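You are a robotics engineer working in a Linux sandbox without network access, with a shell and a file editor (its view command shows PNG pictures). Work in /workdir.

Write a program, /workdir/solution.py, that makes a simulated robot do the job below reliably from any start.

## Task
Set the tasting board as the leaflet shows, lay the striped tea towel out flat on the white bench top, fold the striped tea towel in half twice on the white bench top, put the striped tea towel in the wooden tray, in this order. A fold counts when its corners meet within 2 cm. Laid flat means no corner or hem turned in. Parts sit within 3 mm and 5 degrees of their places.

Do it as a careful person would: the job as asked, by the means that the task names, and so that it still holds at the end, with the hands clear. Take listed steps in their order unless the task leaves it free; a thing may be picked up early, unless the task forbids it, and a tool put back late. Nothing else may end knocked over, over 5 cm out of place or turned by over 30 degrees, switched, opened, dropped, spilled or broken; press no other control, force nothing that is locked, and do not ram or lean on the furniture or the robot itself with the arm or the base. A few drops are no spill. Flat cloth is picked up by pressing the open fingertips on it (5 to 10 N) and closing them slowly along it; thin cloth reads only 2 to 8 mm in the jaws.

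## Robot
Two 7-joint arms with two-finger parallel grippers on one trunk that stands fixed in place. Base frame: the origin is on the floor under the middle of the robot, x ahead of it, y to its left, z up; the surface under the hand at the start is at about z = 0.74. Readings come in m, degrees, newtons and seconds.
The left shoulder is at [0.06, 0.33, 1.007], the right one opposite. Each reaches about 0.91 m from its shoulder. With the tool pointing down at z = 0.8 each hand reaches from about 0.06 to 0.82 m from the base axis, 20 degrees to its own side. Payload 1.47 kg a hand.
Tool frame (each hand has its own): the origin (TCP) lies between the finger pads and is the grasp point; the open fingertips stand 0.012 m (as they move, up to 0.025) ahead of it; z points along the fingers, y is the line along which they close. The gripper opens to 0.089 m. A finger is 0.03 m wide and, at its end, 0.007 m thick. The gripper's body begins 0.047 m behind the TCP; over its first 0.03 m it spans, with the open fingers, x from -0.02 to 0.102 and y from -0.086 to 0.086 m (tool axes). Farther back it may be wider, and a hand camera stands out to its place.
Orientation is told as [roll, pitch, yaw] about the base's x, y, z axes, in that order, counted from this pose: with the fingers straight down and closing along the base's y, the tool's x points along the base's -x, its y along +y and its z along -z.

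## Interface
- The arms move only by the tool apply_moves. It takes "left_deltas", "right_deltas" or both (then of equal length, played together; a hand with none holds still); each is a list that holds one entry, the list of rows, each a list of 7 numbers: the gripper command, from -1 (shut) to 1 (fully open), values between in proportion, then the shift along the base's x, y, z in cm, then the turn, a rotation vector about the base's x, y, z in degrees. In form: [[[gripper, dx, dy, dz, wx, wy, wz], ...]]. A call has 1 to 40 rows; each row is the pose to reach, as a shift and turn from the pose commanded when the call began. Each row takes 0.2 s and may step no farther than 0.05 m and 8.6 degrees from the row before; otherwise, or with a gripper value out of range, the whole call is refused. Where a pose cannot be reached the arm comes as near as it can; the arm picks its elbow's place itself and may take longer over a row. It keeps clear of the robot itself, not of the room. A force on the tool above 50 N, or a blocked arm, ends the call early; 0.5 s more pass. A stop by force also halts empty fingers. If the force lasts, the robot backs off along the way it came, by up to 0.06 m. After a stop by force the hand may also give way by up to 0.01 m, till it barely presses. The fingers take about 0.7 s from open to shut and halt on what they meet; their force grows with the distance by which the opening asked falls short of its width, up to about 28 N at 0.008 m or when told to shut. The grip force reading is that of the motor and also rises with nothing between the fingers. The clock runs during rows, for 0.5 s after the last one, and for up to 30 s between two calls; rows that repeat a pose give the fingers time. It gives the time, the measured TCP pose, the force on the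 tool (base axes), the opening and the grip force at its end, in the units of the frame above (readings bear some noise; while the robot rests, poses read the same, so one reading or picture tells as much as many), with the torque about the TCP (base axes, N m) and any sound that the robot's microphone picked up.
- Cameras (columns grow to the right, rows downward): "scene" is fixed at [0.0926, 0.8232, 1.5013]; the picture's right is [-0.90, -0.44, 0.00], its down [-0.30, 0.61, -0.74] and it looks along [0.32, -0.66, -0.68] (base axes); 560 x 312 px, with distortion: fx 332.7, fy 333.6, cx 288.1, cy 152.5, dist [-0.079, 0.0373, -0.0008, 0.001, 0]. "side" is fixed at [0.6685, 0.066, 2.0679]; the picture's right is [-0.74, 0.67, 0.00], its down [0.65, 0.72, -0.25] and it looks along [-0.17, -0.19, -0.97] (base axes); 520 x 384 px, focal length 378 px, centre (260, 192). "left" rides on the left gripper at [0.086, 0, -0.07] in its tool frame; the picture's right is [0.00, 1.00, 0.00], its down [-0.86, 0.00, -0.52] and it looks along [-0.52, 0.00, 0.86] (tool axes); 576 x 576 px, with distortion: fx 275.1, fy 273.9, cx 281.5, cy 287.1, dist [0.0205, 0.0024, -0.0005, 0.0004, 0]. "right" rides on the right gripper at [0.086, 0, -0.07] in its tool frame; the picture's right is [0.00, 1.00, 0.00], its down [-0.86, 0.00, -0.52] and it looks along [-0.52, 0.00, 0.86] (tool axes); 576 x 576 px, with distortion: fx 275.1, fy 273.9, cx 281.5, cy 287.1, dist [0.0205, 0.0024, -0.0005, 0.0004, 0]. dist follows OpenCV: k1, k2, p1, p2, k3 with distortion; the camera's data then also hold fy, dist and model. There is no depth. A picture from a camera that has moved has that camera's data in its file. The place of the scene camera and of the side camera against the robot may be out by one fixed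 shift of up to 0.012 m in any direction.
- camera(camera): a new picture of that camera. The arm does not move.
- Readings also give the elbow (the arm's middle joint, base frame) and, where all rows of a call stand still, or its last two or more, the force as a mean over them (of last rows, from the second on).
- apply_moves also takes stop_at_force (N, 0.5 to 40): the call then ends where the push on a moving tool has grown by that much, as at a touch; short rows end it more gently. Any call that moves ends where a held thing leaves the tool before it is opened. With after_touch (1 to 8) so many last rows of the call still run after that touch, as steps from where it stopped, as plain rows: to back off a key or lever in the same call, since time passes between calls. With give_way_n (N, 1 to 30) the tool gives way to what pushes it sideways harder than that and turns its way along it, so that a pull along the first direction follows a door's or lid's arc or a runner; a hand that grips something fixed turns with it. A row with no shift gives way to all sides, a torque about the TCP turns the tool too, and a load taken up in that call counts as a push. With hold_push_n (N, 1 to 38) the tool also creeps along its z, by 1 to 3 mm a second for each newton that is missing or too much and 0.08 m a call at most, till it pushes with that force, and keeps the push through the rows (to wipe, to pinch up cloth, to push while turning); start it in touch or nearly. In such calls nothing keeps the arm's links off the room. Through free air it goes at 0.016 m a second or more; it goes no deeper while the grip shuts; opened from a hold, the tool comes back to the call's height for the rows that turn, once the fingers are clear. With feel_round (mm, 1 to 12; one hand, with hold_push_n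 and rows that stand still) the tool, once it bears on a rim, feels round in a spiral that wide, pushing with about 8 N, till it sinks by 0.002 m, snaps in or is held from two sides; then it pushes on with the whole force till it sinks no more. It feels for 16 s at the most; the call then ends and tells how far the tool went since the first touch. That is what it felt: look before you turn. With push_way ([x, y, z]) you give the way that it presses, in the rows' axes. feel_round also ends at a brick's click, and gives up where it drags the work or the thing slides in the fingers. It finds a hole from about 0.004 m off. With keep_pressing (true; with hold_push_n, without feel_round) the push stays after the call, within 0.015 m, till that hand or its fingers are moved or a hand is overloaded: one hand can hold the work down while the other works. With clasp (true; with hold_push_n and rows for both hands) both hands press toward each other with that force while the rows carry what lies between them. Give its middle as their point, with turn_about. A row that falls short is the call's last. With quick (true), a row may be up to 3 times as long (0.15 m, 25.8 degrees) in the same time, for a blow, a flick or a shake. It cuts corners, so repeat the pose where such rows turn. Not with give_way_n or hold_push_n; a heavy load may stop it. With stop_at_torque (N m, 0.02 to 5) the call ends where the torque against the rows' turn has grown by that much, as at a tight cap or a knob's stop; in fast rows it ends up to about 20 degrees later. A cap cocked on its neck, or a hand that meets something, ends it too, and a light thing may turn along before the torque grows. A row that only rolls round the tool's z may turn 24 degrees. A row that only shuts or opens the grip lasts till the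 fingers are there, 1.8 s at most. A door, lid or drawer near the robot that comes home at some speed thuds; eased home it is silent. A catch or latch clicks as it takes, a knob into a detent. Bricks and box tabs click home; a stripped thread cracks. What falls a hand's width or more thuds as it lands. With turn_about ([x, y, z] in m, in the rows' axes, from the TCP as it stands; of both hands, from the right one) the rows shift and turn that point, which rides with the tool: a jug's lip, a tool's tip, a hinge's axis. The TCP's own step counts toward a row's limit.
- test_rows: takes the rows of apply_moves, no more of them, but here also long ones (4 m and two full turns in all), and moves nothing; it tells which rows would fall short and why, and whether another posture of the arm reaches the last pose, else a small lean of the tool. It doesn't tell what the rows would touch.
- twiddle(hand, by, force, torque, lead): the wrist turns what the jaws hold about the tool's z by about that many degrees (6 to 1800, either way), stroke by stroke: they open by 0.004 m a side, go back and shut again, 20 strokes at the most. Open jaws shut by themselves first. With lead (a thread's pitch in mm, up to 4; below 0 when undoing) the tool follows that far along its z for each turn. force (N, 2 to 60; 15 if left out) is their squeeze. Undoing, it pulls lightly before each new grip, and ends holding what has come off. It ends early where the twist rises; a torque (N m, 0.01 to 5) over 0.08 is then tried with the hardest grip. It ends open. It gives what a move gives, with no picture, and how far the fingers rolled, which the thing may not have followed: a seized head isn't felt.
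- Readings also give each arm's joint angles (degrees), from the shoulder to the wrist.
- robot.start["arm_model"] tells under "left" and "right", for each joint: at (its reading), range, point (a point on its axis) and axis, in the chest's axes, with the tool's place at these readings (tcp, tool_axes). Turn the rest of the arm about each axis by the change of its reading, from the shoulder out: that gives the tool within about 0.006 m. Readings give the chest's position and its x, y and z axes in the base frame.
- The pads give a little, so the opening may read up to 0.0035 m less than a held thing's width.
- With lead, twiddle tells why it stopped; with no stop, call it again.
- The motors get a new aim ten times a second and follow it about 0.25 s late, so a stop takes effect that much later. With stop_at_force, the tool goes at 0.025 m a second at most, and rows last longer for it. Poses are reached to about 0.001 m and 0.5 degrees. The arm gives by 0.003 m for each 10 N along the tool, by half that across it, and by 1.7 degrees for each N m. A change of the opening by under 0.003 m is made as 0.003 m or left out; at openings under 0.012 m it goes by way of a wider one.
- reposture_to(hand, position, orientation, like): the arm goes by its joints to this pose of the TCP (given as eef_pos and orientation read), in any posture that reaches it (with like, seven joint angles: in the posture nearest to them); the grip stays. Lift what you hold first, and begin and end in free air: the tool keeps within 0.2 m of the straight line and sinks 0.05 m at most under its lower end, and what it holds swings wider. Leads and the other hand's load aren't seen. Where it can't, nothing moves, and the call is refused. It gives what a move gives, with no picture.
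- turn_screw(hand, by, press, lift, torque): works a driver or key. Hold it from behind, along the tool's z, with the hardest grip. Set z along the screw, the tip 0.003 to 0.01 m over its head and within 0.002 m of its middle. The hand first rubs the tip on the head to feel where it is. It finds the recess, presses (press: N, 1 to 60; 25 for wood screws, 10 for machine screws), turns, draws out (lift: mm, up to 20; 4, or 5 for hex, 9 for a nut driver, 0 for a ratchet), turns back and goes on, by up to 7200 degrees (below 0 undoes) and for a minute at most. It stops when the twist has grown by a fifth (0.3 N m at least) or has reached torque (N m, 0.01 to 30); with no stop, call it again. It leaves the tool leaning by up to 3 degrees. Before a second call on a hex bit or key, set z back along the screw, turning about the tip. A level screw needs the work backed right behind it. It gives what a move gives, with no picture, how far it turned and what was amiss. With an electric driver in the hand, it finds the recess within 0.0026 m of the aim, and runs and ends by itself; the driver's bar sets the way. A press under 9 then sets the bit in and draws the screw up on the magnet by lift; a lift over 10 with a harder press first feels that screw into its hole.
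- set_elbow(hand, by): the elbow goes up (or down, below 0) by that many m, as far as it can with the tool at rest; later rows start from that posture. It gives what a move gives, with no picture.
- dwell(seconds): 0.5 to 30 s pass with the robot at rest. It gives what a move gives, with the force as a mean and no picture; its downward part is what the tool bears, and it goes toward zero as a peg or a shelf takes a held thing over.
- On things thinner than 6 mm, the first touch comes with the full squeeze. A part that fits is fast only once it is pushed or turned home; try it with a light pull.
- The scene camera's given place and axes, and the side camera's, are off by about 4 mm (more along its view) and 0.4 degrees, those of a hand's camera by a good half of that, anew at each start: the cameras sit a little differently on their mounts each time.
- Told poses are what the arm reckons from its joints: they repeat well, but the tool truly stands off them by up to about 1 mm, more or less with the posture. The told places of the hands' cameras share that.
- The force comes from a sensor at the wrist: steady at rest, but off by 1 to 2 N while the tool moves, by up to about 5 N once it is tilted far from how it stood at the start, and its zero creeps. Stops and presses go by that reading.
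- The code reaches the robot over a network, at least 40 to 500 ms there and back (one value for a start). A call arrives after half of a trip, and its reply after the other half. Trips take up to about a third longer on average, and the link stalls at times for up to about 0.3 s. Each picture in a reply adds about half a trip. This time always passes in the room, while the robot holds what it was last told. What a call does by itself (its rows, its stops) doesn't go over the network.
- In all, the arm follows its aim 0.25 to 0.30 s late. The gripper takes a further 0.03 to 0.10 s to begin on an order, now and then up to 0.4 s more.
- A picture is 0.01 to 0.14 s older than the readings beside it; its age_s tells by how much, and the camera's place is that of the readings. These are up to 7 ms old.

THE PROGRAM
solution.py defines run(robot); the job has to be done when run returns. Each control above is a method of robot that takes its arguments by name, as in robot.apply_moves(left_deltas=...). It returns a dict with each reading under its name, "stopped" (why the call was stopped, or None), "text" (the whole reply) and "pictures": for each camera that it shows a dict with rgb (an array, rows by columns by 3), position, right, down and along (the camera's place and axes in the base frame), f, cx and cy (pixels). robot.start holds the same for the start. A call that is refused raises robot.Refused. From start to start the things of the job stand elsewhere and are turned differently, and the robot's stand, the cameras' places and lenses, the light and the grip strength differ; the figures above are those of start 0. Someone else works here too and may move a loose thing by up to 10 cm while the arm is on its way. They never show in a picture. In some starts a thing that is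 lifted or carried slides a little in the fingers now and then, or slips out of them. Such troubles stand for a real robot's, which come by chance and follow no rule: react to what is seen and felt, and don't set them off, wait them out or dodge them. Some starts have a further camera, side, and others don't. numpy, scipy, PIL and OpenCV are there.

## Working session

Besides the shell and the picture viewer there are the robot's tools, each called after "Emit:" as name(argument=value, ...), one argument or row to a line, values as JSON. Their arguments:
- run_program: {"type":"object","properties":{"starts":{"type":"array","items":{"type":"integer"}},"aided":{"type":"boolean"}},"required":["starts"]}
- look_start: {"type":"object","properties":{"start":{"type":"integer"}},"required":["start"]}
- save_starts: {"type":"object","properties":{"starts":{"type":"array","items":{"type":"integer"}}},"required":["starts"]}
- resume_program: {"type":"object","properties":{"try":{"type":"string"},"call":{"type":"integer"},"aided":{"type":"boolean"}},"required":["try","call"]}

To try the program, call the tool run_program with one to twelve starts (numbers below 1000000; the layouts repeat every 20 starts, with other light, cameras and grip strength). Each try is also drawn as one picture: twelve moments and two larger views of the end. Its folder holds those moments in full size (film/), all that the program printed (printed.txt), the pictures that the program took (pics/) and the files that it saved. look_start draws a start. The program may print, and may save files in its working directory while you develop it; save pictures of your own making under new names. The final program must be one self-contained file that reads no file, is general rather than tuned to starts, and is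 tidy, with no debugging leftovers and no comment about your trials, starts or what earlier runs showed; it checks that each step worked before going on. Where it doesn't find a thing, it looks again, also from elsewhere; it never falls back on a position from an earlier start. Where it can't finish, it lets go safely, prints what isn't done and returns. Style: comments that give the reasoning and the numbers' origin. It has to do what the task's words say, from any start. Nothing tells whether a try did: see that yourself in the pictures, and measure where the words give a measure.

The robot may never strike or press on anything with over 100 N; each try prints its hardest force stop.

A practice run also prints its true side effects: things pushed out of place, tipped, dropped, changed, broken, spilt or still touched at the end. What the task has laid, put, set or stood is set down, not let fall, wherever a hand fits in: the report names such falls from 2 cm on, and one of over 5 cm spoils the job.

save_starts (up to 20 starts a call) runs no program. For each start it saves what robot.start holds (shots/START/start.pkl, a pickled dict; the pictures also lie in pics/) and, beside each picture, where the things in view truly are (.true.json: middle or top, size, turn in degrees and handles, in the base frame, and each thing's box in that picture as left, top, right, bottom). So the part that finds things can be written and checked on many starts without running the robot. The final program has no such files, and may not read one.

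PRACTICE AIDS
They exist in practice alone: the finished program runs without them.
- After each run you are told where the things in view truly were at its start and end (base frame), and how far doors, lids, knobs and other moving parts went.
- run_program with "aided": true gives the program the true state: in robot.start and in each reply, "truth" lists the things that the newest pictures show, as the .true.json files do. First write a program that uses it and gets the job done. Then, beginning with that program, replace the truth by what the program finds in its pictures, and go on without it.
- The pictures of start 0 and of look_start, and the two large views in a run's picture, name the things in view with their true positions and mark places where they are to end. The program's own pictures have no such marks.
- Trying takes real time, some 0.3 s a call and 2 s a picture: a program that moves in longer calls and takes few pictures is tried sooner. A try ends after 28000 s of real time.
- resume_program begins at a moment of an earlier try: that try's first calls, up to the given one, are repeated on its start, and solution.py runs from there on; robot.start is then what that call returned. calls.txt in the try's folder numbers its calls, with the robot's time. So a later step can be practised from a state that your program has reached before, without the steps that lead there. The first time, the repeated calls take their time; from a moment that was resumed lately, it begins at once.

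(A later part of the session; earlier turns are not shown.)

```bash
cd /workdir && wc -l src/*.py && cat dev/src_058/80_fold.py
```

```text
  278 src/10_motion.py
  131 src/20_camera.py
  216 src/30_room.py
  106 src/35_bench.py
  331 src/40_board.py
  112 src/50_towel_see.py
  228 src/60_cloth.py
  284 src/70_towel.py
  131 src/80_fold.py
 1817 total


# ---------------------------------------------------------------------------- folding the towel


class TowelFolder:
    """Each fold is made by pinching both ends of the crease and lifting: the halves fall together."""

    def __init__(self, spreader):
        self.spreader, self.bench = spreader, spreader.bench
        self.arms, self.hands = spreader.arms, spreader.hands

    def corners_in(self, view):
        """Near right, far right, far left, near left."""
        shape = view.rectangle()
        return np.array(sorted(shape.corners, key=lambda c: heading(c - shape.xy)))

    def calibrate(self, middle):
        """Sees the flat towel from three sides; that tells how the right camera sits."""
        self.arms.mount["right"] = np.zeros(6)
        views = [self.spreader.see("right", middle, z, yaw) for yaw, z in ((90, 1.13), (180, 1.08), (270, 1.13))]
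        self.arms.mount["right"], corners = fit_mount([(v.plan.pic, v.quadrangle()) for v in views], BENCH_Z + 0.002)
        log('mount',self.arms.mount['right']); dcorners(self,corners)
        return corners

    def square_up(self, corners):
        """Hanging by one diagonal leaves the weave askew; a pull on the other one rights it."""
        for _ in range(3):
            short, long = sorted((corners[0::2], corners[1::2]), key=lambda ends: dist(*ends))
            lack = dist(*long) - dist(*short)
            log('LOOK lack',lack,tsum(self.spreader))
            if lack < 0.007:
                break
            ends = dict(zip(HANDS, sorted(short, key=lambda c: -c[1])))
            out = {h: unit(ends[h] - ends[OTHER[h]]) for h in HANDS}
            shifts = {h: PAR['pull'] * lack / 2 * out[h] for h in HANDS}
            insets = np.arange(0.045, 0.15, 0.015)
            poses = {h: self.hands.sliding_pose(h, ends[h] - np.outer(insets, out[h]), shifts[h]) for h in HANDS}
            if not all(poses.values()) or room_between(*poses.values()) < 0.015:
                break
            self.hands.slide(poses, shifts)
            corners = self.spreader.look().quadrangle()
        return corners

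    def plan_line(self, line):
        way = direction(line.heading)
        spots = dict(zip(HANDS, (line.middle + line.span / 2 * way, line.middle - line.span / 2 * way)))
        poses = self.hands.plan({h: self.hands.pinch_choices(h, xy, [line.heading + line.flips[h]], 0.05)
                                 for h, xy in spots.items()})
        if not poses:
            raise Failed("the towel's middle is out of reach")
        return poses

    def tip_over(self, hands, way, by):
        """Lets go of an upright crease so that it falls forward."""
        self.arms.grip({h: 0.02 for h in hands})
        poses = {h: self.arms.pose[h].but(xy=self.arms.pose[h].xy + by * way) for h in hands}
        self.arms.move({h: [in_reach(h, p.but(z=p.z + up)) for up in (0.02, 0.07)] for h, p in poses.items()}, step=0.015)

    def fold_first(self, corners):
        near_right, far_right, far_left, near_left = corners
        left, right = (near_left + far_left) / 2, (near_right + far_right) / 2
        line = Line((left + right) / 2, heading(left - right), dist(left, right) - 2 * FROM_ACROSS, dict.fromkeys(HANDS, 0.0))
        self.hands.pinch(self.plan_line(line))
        self.hands.follow([line.holding(0.82), line.holding(0.985)], step=0.025, rest=1)
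        way, origin = direction(240.0), self.spreader.origin
        end = origin + (max(0.19, 0.5 - origin[0]), 0.19) + 0.085 * way
        stations = [line.but(middle=end - back * way, heading=150.0).holding(TOUCH_Z + up)
                    for back, up in ((0.24, 0.2), (0.18, 0.155), (0.048, 0.035), (0.013, 0.006), (0.0, 0.006))]
        self.hands.follow(stations[:1], step=0.025)
        self.arms.settle(stations[0]); dhang(self)
        self.hands.follow(stations[1:], step=0.017, rest=1); dhang(self)
        self.tip_over(HANDS, way, 0.025)

    def fold_second(self, shape):
        out = shape.axes[0] * np.sign(shape.axes[0, 1])
        way = -left_of(out)
        strip = PAR['strip']
        reach, half = shape.size[1] / 2 - strip, shape.size[0] / 2
        aside = {"left": half - PAR['in_l'], "right": PAR['in_r'] - half}
        yaw = heading(out) + 180.0
        scoops = {h: Scoop(shape.xy - reach * way + aside[h] * out, way, yaw, *how)
                  for h, how in (("left", (0.002, PAR['hold'])), ("right", (0.0008, 0.0)))}
        while min(room_between(*(s.pose(g) for s in scoops.values())) for g in (strip + 0.01, 0.0)) < 0.01:
            scoops["right"].pitch -= 2.0
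        rel=frame(self,shape.xy+shape.size[1]/2*way+shape.size[0]/2*out,way,out); rel('before'); log('pitch',scoops['right'].pitch)
        self.hands.scoop(scoops, strip + 0.01)
        rel('shut'); big(self.arms,'1'); big(self.arms,'1','right')
        line = Line(shape.xy, heading(out), aside["left"] - aside["right"], dict.fromkeys(HANDS, 180.0))
        middle = shape.xy + (aside["left"] + aside["right"]) / 2 * out
        def at(angle, up):
            c, s = direction(angle)
            poses = line.but(middle=middle - (reach + PAR['over'] * angle / 180) * c * way).holding(TOUCH_Z + up + 0.8 * reach * s)
            return {h: p.but(gap=scoops[h].hold) for h, p in poses.items()}
        self.hands.follow([at(a, 0.004) for a in (20, 45, 70, 90)], step=0.02); rel('top'); log(self.arms.gap('left'),self.arms.gap('right')); snap(self.arms,'2',HANDS)
        self.hands.follow([at(a, 0.012) for a in (110, 135, 160, 180)], step=0.015, rest=1); rel('end'); big(self.arms,'3'); big(self.arms,'3','right')
        self.unroll(dict.fromkeys(HANDS, way), strip); rel('off'); big(self.arms,'5'); big(self.arms,'5','right')
        return -out

    def unroll(self, ways, strip):
        """Lets go of scooped edges; the finger ahead makes room for them to spring flat."""
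        poses = {h: self.arms.pose[h] for h in ways}
        self.arms.play({h: [in_reach(h, p.but(gap=gap, xy=p.xy + gap / 2 * ways[h])) for gap in (strip + 0.005) * np.array([0.33, 0.67, 1, 1])]
                        for h, p in poses.items()})
        self.arms.move(self.hands.raised(ways, 0.04), step=0.02, rest=1)

    def carry(self, shape, way):
        """Takes the folded towel by its closed short edge, which lies this way, and draws it into the tray."""
        out = shape.axes[1] * np.sign(shape.axes[1] @ way)
        strip = PAR['strip3']
        pin = shape.xy + (shape.size[1] / 2 - strip) * out
        rel=frame(self,None,out,-left_of(out)); rel('before')
        yaw = wind("right", pin, heading(out) - 90.0)
        self.hands.scoop({"right": Scoop(pin, -out, yaw, 0.0045)}, strip + 0.012); rel('shut'); big(self.arms,'6','right')
        tray = self.bench.tray
        along = tray.axes[1] * -np.sign(tray.axes[1, 0])
        end = tray.xy + (shape.size[1] / 2 - strip) * along
        at = lambda back, up: {"right": in_reach("right", Pose(end - back * along, TOUCH_Z + up, yaw + wrap(heading(along) - heading(out)), gap=0.0))}
        free = shape.size[1] - strip
        self.hands.follow([{"right": in_reach("right", Pose(pin - back * out, TOUCH_Z + up, yaw, gap=0.0))}
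                           for back, up in ((0.005, 0.03), (0.06, 0.12), (0.1, free + 0.04))], step=0.02, rest=1)
        rel('lifted'); log(self.arms.gap('right')); snap(self.arms,'7')
        self.hands.follow([at(free + 0.03, free + 0.04)], step=0.02, rest=3)
        rel=frame(self,None,along,-left_of(along)); rel('hanging')
        self.hands.follow([at(free + 0.02, free + 0.005), at(free - 0.03, free - 0.03), at(0.04, 0.04), at(0.012, 0.016), at(0.0, 0.016)], step=0.017, rest=1); rel('laid'); snap(self.arms,'8')
        self.unroll({"right": along}, strip); rel('off')
```

```bash
cd /workdir && cat src/60_cloth.py
```

```text
# ---------------------------------------------------------------------------- holding cloth

TOUCH_Z = 0.7665      # the TCP's height with nearly shut fingertips on a layer of cloth
HANG_Z = 1.18         # the towel's length hangs free from here
HOLDING = 0.0013      # empty jaws read less, a doubled layer 0.002 or more
PINCH_GAP = 0.048     # a narrower strip is too stiff to buckle up between the fingers
HALF_FINGER = 0.015
OTHER = {"left": "right", "right": "left"}
PARKED = {"left": Pose((0.33, 0.55), 1.02, 200), "right": Pose((0.36, -0.6), 1.02, 160)}
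PARKED_JOINTS = [-40, -15, 0, 125, 0, 72, 0]   # the elbow straight above the line of the arm


class Slipped(Failed):
    """The cloth is not in every hand that should have it."""


class Line:
    """Two hands on a line, with their fingers closing across it.

    The heading points from the right hand to the left; flips: each hand's yaw against it.
    """

    def __init__(self, middle, heading, span, flips):
        self.middle, self.heading, self.span, self.flips = np.array(middle), heading, span, flips

    @classmethod
    def through(cls, poses, flips):
        left, right = poses["left"].xy, poses["right"].xy
        return cls((left + right) / 2, wrap(heading(left - right) - 90.0) + 90.0, dist(left, right), flips)

    def but(self, **changes):
        return Line(**{**vars(self), **changes})

    def holding(self, z, tilt=0.0):
        """Shut hands, leaned as little as reach and the room between them call for.

        The tilt, in degrees, raises the line's left end.
        """
        way = direction(self.heading)
        level, rise = self.span / 2 * direction(tilt)
        for splay in range(0, 31, 5):
            poses = {}
            for hand, side in zip(HANDS, (1, -1)):
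                xy = self.middle + side * level * way
                lean = tilt * way + splay * unit(0.7 * unit(xy - SHOULDER[hand]) - side * way)
                yaw = within_turn(hand, xy, self.heading + self.flips[hand])
                poses[hand] = in_reach(hand, Pose(xy, z + side * rise, yaw, lean, 0.0))
            if room_between(*poses.values()) > 0.012:
                break
        return poses


def within_turn(hand, xy, yaw):
    """The nearest yaw that keeps the last joint (175 degrees each way) off its stops."""
    return np.clip(yaw, mid_yaw(hand, xy) - 162, mid_yaw(hand, xy) + 162)


class Scoop:
    """The inner fingertip holds a pile down at the pin; the outer one stands on the bench."""

    def __init__(self, pin, inward, yaw, thick, hold=0.0, pitch=0.0):
        self.pin, self.inward, self.yaw = pin, inward, yaw
        self.thick, self.hold, self.pitch = thick, hold, pitch

    def pose(self, gap):
        roll, tip = np.arcsin(self.thick / (max(gap, 0.01) + 0.007)), fingertip(gap)
        pitch = np.radians(self.pitch)
        xy = self.pin - (tip * np.sin(roll) + gap / 2 * np.cos(roll)) * self.inward
        z = self.thick + tip * np.cos(roll) * np.cos(pitch) - gap / 2 * np.sin(roll) + HALF_FINGER * abs(np.sin(pitch))
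        return Pose(xy - tip * np.sin(pitch) * direction(self.yaw), BENCH_Z - 0.001 + z, self.yaw,
                    np.degrees(roll) * self.inward + self.pitch * direction(self.yaw), gap)

    def share(self, force, torque, gap):
        """How much of a press the inner fingertip bears, by where its line meets the bench."""
        lever = -(torque[:2] @ left_of(self.inward) + fingertip(gap) * force[:2] @ self.inward) / force[2]
        return 0.5 + lever / (gap + 0.007)


def moved(pose, start, end):
    """The pose, changed as from start to end."""
    return Pose(*(p + b - a for p, a, b in zip(pose._fields(), start._fields(), end._fields()))).but(gap=end.gap)


class ClothHands:
    """Pinching, lifting and laying cloth."""

    def __init__(self, bench):
        self.bench, self.arms = bench, bench.arms

    @property
    def holders(self):
        return [h for h in HANDS if self.arms.pose[h].gap == 0.0 and self.arms.gap(h) >= HOLDING]

    def pinch_choices(self, hand, spot, yaws, gap=PINCH_GAP):
        """The poses that can pinch a spot, each with its cost; the best yaws come first.

        The hand may pitch, but not roll: that would lift one finger off the cloth.
        """
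        choices = []
        for rank, yaw in enumerate(yaws):
            for pitch in (0, 7, -7, 14, -14, 21, -21, 28, -28):
                pose = Pose(spot, TOUCH_Z + 0.0002 * abs(pitch), wind(hand, spot, yaw), pitch * direction(yaw), gap)
                if (pose.yaw == within_turn(hand, spot, pose.yaw) and spot[0] > self.bench.edge + 0.012
                        and NEAREST < stretch(hand, pose) < FARTHEST + 0.012
                        and self.bench.clearance(hand_points(pose)) > 0.003):
                    choices.append((abs(pitch) + 4 * rank, pose))
        return sorted(choices, key=lambda c: c[0])

    def plan(self, choices):
        """The cheapest poses that leave room between the hands; None if there are none."""
        both = [choices.get(h, [(0.0, self.arms.pose[h])])[:30] for h in HANDS]
        for _, left, right in sorted(((a + b, l, r) for a, l in both[0] for b, r in both[1]),
                                     key=lambda plan: plan[0]):
            if room_between(left, right) > 0.015:
                return {h: p for h, p in zip(HANDS, (left, right)) if h in choices}
        return None

    def approach(self, poses):
        """Each hand turns to its yaw while it is still well apart from the other one."""
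        goals = {**self.arms.pose, **poses}
        for hand in sorted(poses, reverse=True):
            away = 0.06 * unit(goals[hand].xy - goals[OTHER[hand]].xy)
            self.bench.travel({hand: poses[hand].but(xy=poses[hand].xy + away, z=0.9)})
        if not self.arms.move({h: [p.but(z=0.85), p.but(z=p.z + 0.012)] for h, p in poses.items()},
                              step=0.025, rest=1):
            raise Failed("a hand did not get to the cloth")

    def pinch(self, poses):
        self.approach(poses)
        self.gather(poses)

    def gather(self, poses, push=7):
        """Presses the open fingertips on the cloth and shuts them slowly along it."""
        for _ in range(3):
            # The fingers are only told a row at a time if the rows differ in place, too.
            shares = (1, 1, 1, 1, 0.85, 0.7, 0.55, 0.4, 0.25, 0, 0, 0)
            self.arms.play({h: [self.arms.pose[h].but(gap=poses[h].gap * share,
                                                      xy=self.arms.pose[h].xy + (0.0002 * (k % 2) * (k > 3), 0))
                                for k, share in enumerate(shares)] for h in poses}, hold_push_n=push)
            log('pinched',*[self.arms.gap(h) for h in poses])
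            poses = {h: p.but(gap=p.gap + 0.008) for h, p in poses.items() if h not in self.holders}
            if not poses:
                return
            self.arms.move({h: p.but(z=p.z + 0.012, gap=0.0) for h, p in poses.items()})
            self.arms.grip({h: p.gap for h, p in poses.items()})
        raise Slipped("the cloth could not be pinched")

    def scoop(self, scoops, gap, near=False):
        """One fingertip holds a pile down, while the other pushes its edge up into the jaws.

        A pinch from above takes the lower layers only by chance; this takes them all.
        """
        arms, push = self.arms, PAR['push']
        poses = {h: s.pose(gap) for h, s in scoops.items()}
        if near: arms.move({h:[p.but(z=p.z+0.025),p.but(z=p.z+0.008)] for h,p in poses.items()},step=0.02,rest=2)
        else: self.approach({h: p.but(z=p.z - 0.004) for h, p in poses.items()})
        free = {h: arms.load(h) for h in scoops}
        arms.play({h: [arms.pose[h]] * 10 for h in scoops}, hold_push_n=push)
        log('down',*[f"{h[0]} t{1e3*s.thick:.1f} z{1e3*(arms.pose[h].z-s.pose(gap).z):.1f} F{(arms.load(h)-free[h])[0,2]:.0f} s{s.share(*(arms.load(h) - free[h]), gap):.2f}" for h,s in scoops.items()])
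        rows = {}
        for hand, s in scoops.items():
            gaps = np.linspace(gap, max(s.hold, 0.008), int((gap - 0.008) / 0.0045) + 1)
            path = [moved(arms.pose[hand], s.pose(gap), s.pose(g)) for g in gaps]
            path += [path[-1].but(xy=path[-1].xy + 0.002 * (s.hold == 0) * s.inward)] * 3
            # The arm follows a row later than the fingers do.
            rows[hand] = [p.but(gap=g) for p, g in zip(path, [gap, *gaps, s.hold, s.hold])]
        for _ in range(4):
            if arms.play(rows, hold_push_n=push):
                break
            # As the cloth buckles, the robot may take it for lost and stop.
            gap = max(map(arms.gap, scoops)); log('stop',gap)
            left = max(2, *(sum(p.gap < arms.gap(h) for p in path) for h, path in rows.items()))
            rows = {h: path[-left:] for h, path in rows.items()}
            rows = {h: [arms.pose[h].but(z=path[0].z - 0.001, gap=max(arms.gap(h) - 0.0005, path[-1].gap))] * 3 + path
                    for h, path in rows.items()}
        log('scooped',*[arms.gap(h) for h in scoops])

    def follow(self, stations, step=0.03, rest=0, **options):
        """Takes the holding hands through these poses; raises Slipped if one is empty then."""
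        self.arms.move({h: [s[h] for s in stations] for h in stations[0]}, step, 7.0, rest, **options)
        if any(self.arms.gap(h) < HOLDING for h in stations[0]):
            log('SLIPPED',*[self.arms.gap(h) for h in stations[0]])
            raise Slipped("the cloth slipped from the fingers")

    def clear(self, poses):
        """These poses, each raised till the hand could open there without touching anything."""
        poses = dict(poses)
        for hand in poses:
            while self.bench.clearance(hand_points(poses[hand].but(gap=0.045))) < 0.006:
                poses[hand] = poses[hand].but(z=poses[hand].z + 0.005)
        return poses

    def raised(self, hands, by):
        return {h: in_reach(h, self.arms.pose[h].but(z=self.arms.pose[h].z + by)) for h in hands}

    def release(self, hands, gap=0.045):
        self.arms.grip({h: gap for h in hands})
        self.arms.move(self.raised(hands, 0.04), step=0.02)

    def sliding_pose(self, hand, spots, shift):
        """Fingertips on the first of these spots from which they can go on freely; or None."""
        for xy in spots:
            ends = [in_reach(hand, Pose(at, TOUCH_Z, mid_yaw(hand, xy), gap=0.03)) for at in (xy, xy + shift)]
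            pose = max(ends, key=lambda p: np.linalg.norm(p.lean))
            lowest = hand_points(pose)[:, 2].min()
            pose = pose.but(xy=xy - 0.02 * pose.axes[:2, 2], z=pose.z + BENCH_Z - lowest - 0.004)
            if all(self.bench.clearance(hand_points(pose) + (*(t * shift), 0.0)) > 0.008 for t in (0, 0.5, 1)):
                return pose
        return None

    def slide(self, poses, shifts):
        """Presses the fingertips on flat cloth and draws it along the bench."""
        self.approach(poses)
        self.arms.play({h: [self.arms.pose[h].but(xy=self.arms.pose[h].xy + t * shifts[h])
                            for t in (0, 0, 0, *np.linspace(0, 1, 10), 1)] for h in poses}, hold_push_n=4)
        self.arms.move(self.raised(poses, 0.04), step=0.02)

    def park(self, hand):
        """Takes an empty hand out of the other one's way and view."""
        pose = self.arms.pose[hand]
        if dist(pose.xy, PARKED[hand].xy) > 0.01:
            away = 0.07 * unit(pose.xy - self.arms.pose[OTHER[hand]].xy)
            self.bench.travel({hand: pose.but(xy=pose.xy + away, z=max(pose.z, 0.95))})
            self.bench.travel({hand: PARKED[hand]})
        if self.arms.elbow_is_out(hand):
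            self.arms.repose(hand, PARKED_JOINTS)
```

```bash
cd /workdir && cat src/80_fold.py; cat dev/r14.py dev/f2.py dev/_p.py
```

```text
# ---------------------------------------------------------------------------- folding the towel


class TowelFolder:
    """Each fold is made by pinching both ends of the crease and lifting: the halves fall together."""

    def __init__(self, spreader):
        self.spreader, self.bench = spreader, spreader.bench
        self.arms, self.hands = spreader.arms, spreader.hands

    def corners_in(self, view):
        """Near right, far right, far left, near left."""
        shape = view.rectangle()
        return np.array(sorted(shape.corners, key=lambda c: heading(c - shape.xy)))

    def calibrate(self, middle):
        """Sees the flat towel from three sides; that tells how the right camera sits."""
        self.arms.mount["right"] = np.zeros(6)
        views = [self.spreader.see("right", middle, z, yaw) for yaw, z in ((90, 1.13), (180, 1.08), (270, 1.13))]
        self.arms.mount["right"], corners = fit_mount([(v.plan.pic, v.quadrangle()) for v in views], BENCH_Z + 0.002)
        log('mount',self.arms.mount['right']); dcorners(self,corners)
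        return corners

    def square_up(self, corners):
        """Hanging by one diagonal leaves the weave askew; a pull on the other one rights it."""
        for _ in range(3):
            short, long = sorted((corners[0::2], corners[1::2]), key=lambda ends: dist(*ends))
            lack = dist(*long) - dist(*short)
            log('LOOK lack',lack,tsum(self.spreader))
            if lack < 0.007:
                break
            ends = dict(zip(HANDS, sorted(short, key=lambda c: -c[1])))
            out = {h: unit(ends[h] - ends[OTHER[h]]) for h in HANDS}
            shifts = {h: PAR['pull'] * lack / 2 * out[h] for h in HANDS}
            insets = np.arange(0.045, 0.15, 0.015)
            poses = {h: self.hands.sliding_pose(h, ends[h] - np.outer(insets, out[h]), shifts[h]) for h in HANDS}
            if not all(poses.values()) or room_between(*poses.values()) < 0.015:
                break
            self.hands.slide(poses, shifts)
            corners = self.spreader.look().quadrangle()
        return corners

    def plan_line(self, line):
        way = direction(line.heading)
        spots = dict(zip(HANDS, (line.middle + line.span / 2 * way, line.middle - line.span / 2 * way)))
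        poses = self.hands.plan({h: self.hands.pinch_choices(h, xy, [line.heading + line.flips[h]], 0.05)
                                 for h, xy in spots.items()})
        if not poses:
            raise Failed("the towel's middle is out of reach")
        return poses

    def tip_over(self, hands, way, by):
        """Lets go of an upright crease so that it falls forward."""
        self.arms.grip({h: 0.02 for h in hands})
        poses = {h: self.arms.pose[h].but(xy=self.arms.pose[h].xy + by * way) for h in hands}
        self.arms.move({h: [in_reach(h, p.but(z=p.z + up)) for up in (0.02, 0.07)] for h, p in poses.items()}, step=0.015)

    def fold_first(self, corners):
        near_right, far_right, far_left, near_left = corners
        left, right = (near_left + far_left) / 2, (near_right + far_right) / 2
        line = Line((left + right) / 2, heading(left - right), dist(left, right) - 2 * FROM_ACROSS, dict.fromkeys(HANDS, 0.0))
        self.hands.pinch(self.plan_line(line))
        self.hands.follow([line.holding(0.82), line.holding(0.985)], step=0.025, rest=1)
        way, origin = direction(240.0), self.spreader.origin
        end = origin + (max(0.19, 0.5 - origin[0]), 0.19) + 0.085 * way
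        stations = [line.but(middle=end - back * way, heading=150.0).holding(TOUCH_Z + up)
                    for back, up in ((0.24, 0.2), (0.18, 0.155), (0.048, 0.035), (0.013, 0.006), (0.0, 0.006))]
        self.hands.follow(stations[:1], step=0.025)
        self.arms.settle(stations[0]); dhang(self)
        self.hands.follow(stations[1:], step=0.017, rest=1); dhang(self)
        self.tip_over(HANDS, way, 0.025)

    def fold_second(self, shape):
        out = shape.axes[0] * np.sign(shape.axes[0, 1])
        way = -left_of(out)
        strip = PAR['strip']
        reach, half = shape.size[1] / 2 - strip, shape.size[0] / 2
        aside = {"left": half - PAR['in_l'], "right": PAR['in_r'] - half}
        yaw = heading(out) + 180.0
        scoops = {h: Scoop(shape.xy - reach * way + aside[h] * out, way, yaw, *how)
                  for h, how in (("left", (0.002, PAR['hold'])), ("right", (0.0008, 0.0)))}
        while min(room_between(*(s.pose(g) for s in scoops.values())) for g in (strip + 0.01, 0.0)) < 0.01:
            scoops["right"].pitch -= 2.0
        rel=frame(self,shape.xy+shape.size[1]/2*way+shape.size[0]/2*out,way,out); rel('before'); log('pitch',scoops['right'].pitch)
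        self.hands.scoop(scoops, strip + 0.01)
        rel('shut'); big(self.arms,'1'); big(self.arms,'1','right')
        line = Line(shape.xy - reach * way, heading(out), aside["left"] - aside["right"], dict.fromkeys(HANDS, 180.0))
        def at(xy, up):
            poses = line.but(middle=xy).holding(TOUCH_Z + up)
            return {h: p.but(xy=p.xy - 0.025 * p.axes[:2, 2]) for h, p in poses.items()}
        self.hands.follow([at(line.middle + ahead * way, up) for ahead, up in ((0.005, 0.03), (0.06, 0.15), (0.08, 0.27))], step=0.025); rel('top'); log(self.arms.gap('left'),self.arms.gap('right')); snap(self.arms,'2',HANDS)
        origin = self.spreader.origin
        line.heading, way = 75.0, direction(-15.0)
        crease = origin + (max(0.22, 0.52 - origin[0]), 0.17)
        stations = [at(crease + ahead * way, up) for ahead, up in PAR['arc']]
        self.hands.follow(stations[:1], step=0.025)
        self.arms.settle(stations[0]); rel=frame(self,crease-0.1475*way+0.098*left_of(way),way,left_of(way)); rel('hanging')
        self.hands.follow(stations[1:4], step=0.02, rest=1); rel('dragged'); snap(self.arms,'3',HANDS)
        self.hands.follow(stations[4:], step=0.017, rest=1); rel('end'); big(self.arms,'4'); big(self.arms,'4','right')
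        self.unroll(dict.fromkeys(HANDS, -way), strip); rel('off'); big(self.arms,'5'); big(self.arms,'5','right')
        return -left_of(way)

    def unroll(self, ways, strip):
        """Lets go of scooped edges; the finger ahead makes room for them to spring flat."""
        poses = {h: self.arms.pose[h] for h in ways}
        self.arms.play({h: [in_reach(h, p.but(gap=gap, xy=p.xy + gap / 2 * ways[h])) for gap in (strip + 0.005) * np.array([0.33, 0.67, 1, 1])]
                        for h, p in poses.items()})
        self.arms.move(self.hands.raised(ways, 0.04), step=0.02, rest=1)

    def carry(self, shape, way):
        """Takes the folded towel by its closed short edge, which lies this way, and draws it into the tray."""
        out = shape.axes[1] * np.sign(shape.axes[1] @ way)
        strip = PAR['strip3']
        pin = shape.xy + (shape.size[1] / 2 - strip) * out
        rel=frame(self,None,out,-left_of(out)); rel('before')
        yaw = wind("right", pin, heading(out) - 90.0)
        self.hands.scoop({"right": Scoop(pin, -out, yaw, 0.0045)}, strip + 0.012); rel('shut'); big(self.arms,'6','right')
        tray = self.bench.tray
        along = tray.axes[1] * -np.sign(tray.axes[1, 0])
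        end = tray.xy + (shape.size[1] / 2 - strip) * along
        at = lambda back, up: {"right": in_reach("right", Pose(end - back * along, TOUCH_Z + up, yaw + wrap(heading(along) - heading(out)), gap=0.0))}
        free = shape.size[1] - strip
        self.hands.follow([{"right": in_reach("right", Pose(pin - back * out, TOUCH_Z + up, yaw, gap=0.0))}
                           for back, up in ((0.005, 0.03), (0.06, 0.12), (0.1, free + 0.04))], step=0.02, rest=1)
        rel('lifted'); log(self.arms.gap('right')); snap(self.arms,'7')
        self.hands.follow([at(free + 0.03, free + 0.04)], step=0.02, rest=3)
        rel=frame(self,None,along,-left_of(along)); rel('hanging')
        self.hands.follow([at(free + 0.02, free + 0.005), at(free - 0.03, free - 0.03), at(0.04, 0.04), at(0.012, 0.016), at(0.0, 0.016)], step=0.017, rest=1); rel('laid'); snap(self.arms,'8')
        self.unroll({"right": along}, strip); rel('off')
def run(robot):
    S=Spy(robot); A=Arms(S); B=Bench(A); load_bench(B,BENCH_DATA); save_bench(B); A.mount['right']=np.array([-0.001,0.0004,-0.0002,-0.0018,-0.0004,0.0004])
    PAR.update(push=16,share=0.5,strip=0.045,hold=0.0,arc=((-0.21,0.265),(-0.145,0.215),(0.04,0.07),(0.073,0.055),(0.04,0.072),(0.0,0.078),(-0.04,0.068),(-0.07,0.042),(-0.085,0.014),(-0.095,0.012)),strip3=0.045,in_l=0.013,in_r=0.009); PAR.update(EXP)
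    try:
        W=TowelSpreader(B); log('TOWEL call',S.n,'origin',W.origin,'mid',W.middle)
        F=TowelFolder(W); H=W.hands
        v=W.look()
        if v.area>0.08: F.fold_first(v.quadrangle()); v=W.look()
        if v.area>0.045:
            report(W,v,'f1'); way=F.fold_second(v.rectangle()); v=W.look()
        else: way=direction(255)
        report(W,v,'f2')
        if PAR.get('iron'):
            C=np.array(tw(W)['own_corners']); top=C[np.argmax(C[:,2])]; u=left_of(way); rel=frame(W,C[np.argmin(C[:,2]),:2],u,-way); H.park('right')
            for name,back,push in (('tip',0.006,5),('crease',0.022,15)):
                xy=top[:2]-back*u+0.012*way
                H.approach({'right':Pose(xy,0.78,wind('right',xy,heading(way)),gap=0.0)}); A.play({'right':[A.pose['right']]*20},hold_push_n=push); rel(name+' pressed')
                A.move(H.raised(['right'],0.05),rest=3); rel('free')
            v=W.look()
        F.carry(v.rectangle(),way)
        v=W.see('right',B.tray.xy,1.05); dlook(W,v); report(W,v,'tray')
    except Exception as e:
        import traceback; log(traceback.format_exc())
def run(robot):
    S=Spy(robot); A=Arms(S); B=Bench(A)
    rng=np.random.default_rng(int(1e4*(A.pose['left'].xy.sum()+A.pose['right'].z))+2); ch=lambda *a:a[rng.integers(len(a))]
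    PAR.update(rounds=12,tmax=700,flat=0.011,taut=1.2,pull=ch(1.0,1.8),ups=(0.0042,0.0034,0.0027),ov=0.009,gap3=0.07,inside=ch(0.035,0.05),roll=ch(0,6),push3=5,high=ch(0.15,0.09))
    try:
        B.survey(); BoardSetter(B).run(); save_bench(B)
        W=TowelSpreader(B); log('TOWEL call',S.n,'origin',W.origin)
        F=TowelFolder(W)
        v=W.spread_out(); log('FLAT',A.reply['clock'],*[f'{k}={PAR[k]}' for k in ('pull','inside','roll','high')])
        F.fold_first(F.square_up(F.calibrate(v.centre)))
        v=W.look(); report(W,v,'f1')
        way=F.fold_second(v.rectangle())
        v=W.look(); report(W,v,'f2')
        F.carry(v.rectangle(),way)
        v=W.see('right',B.tray.xy,1.05); dlook(W,v); report(W,v,'tray')
    except Exception as e:
        import traceback; log(traceback.format_exc())
EXP={}
```

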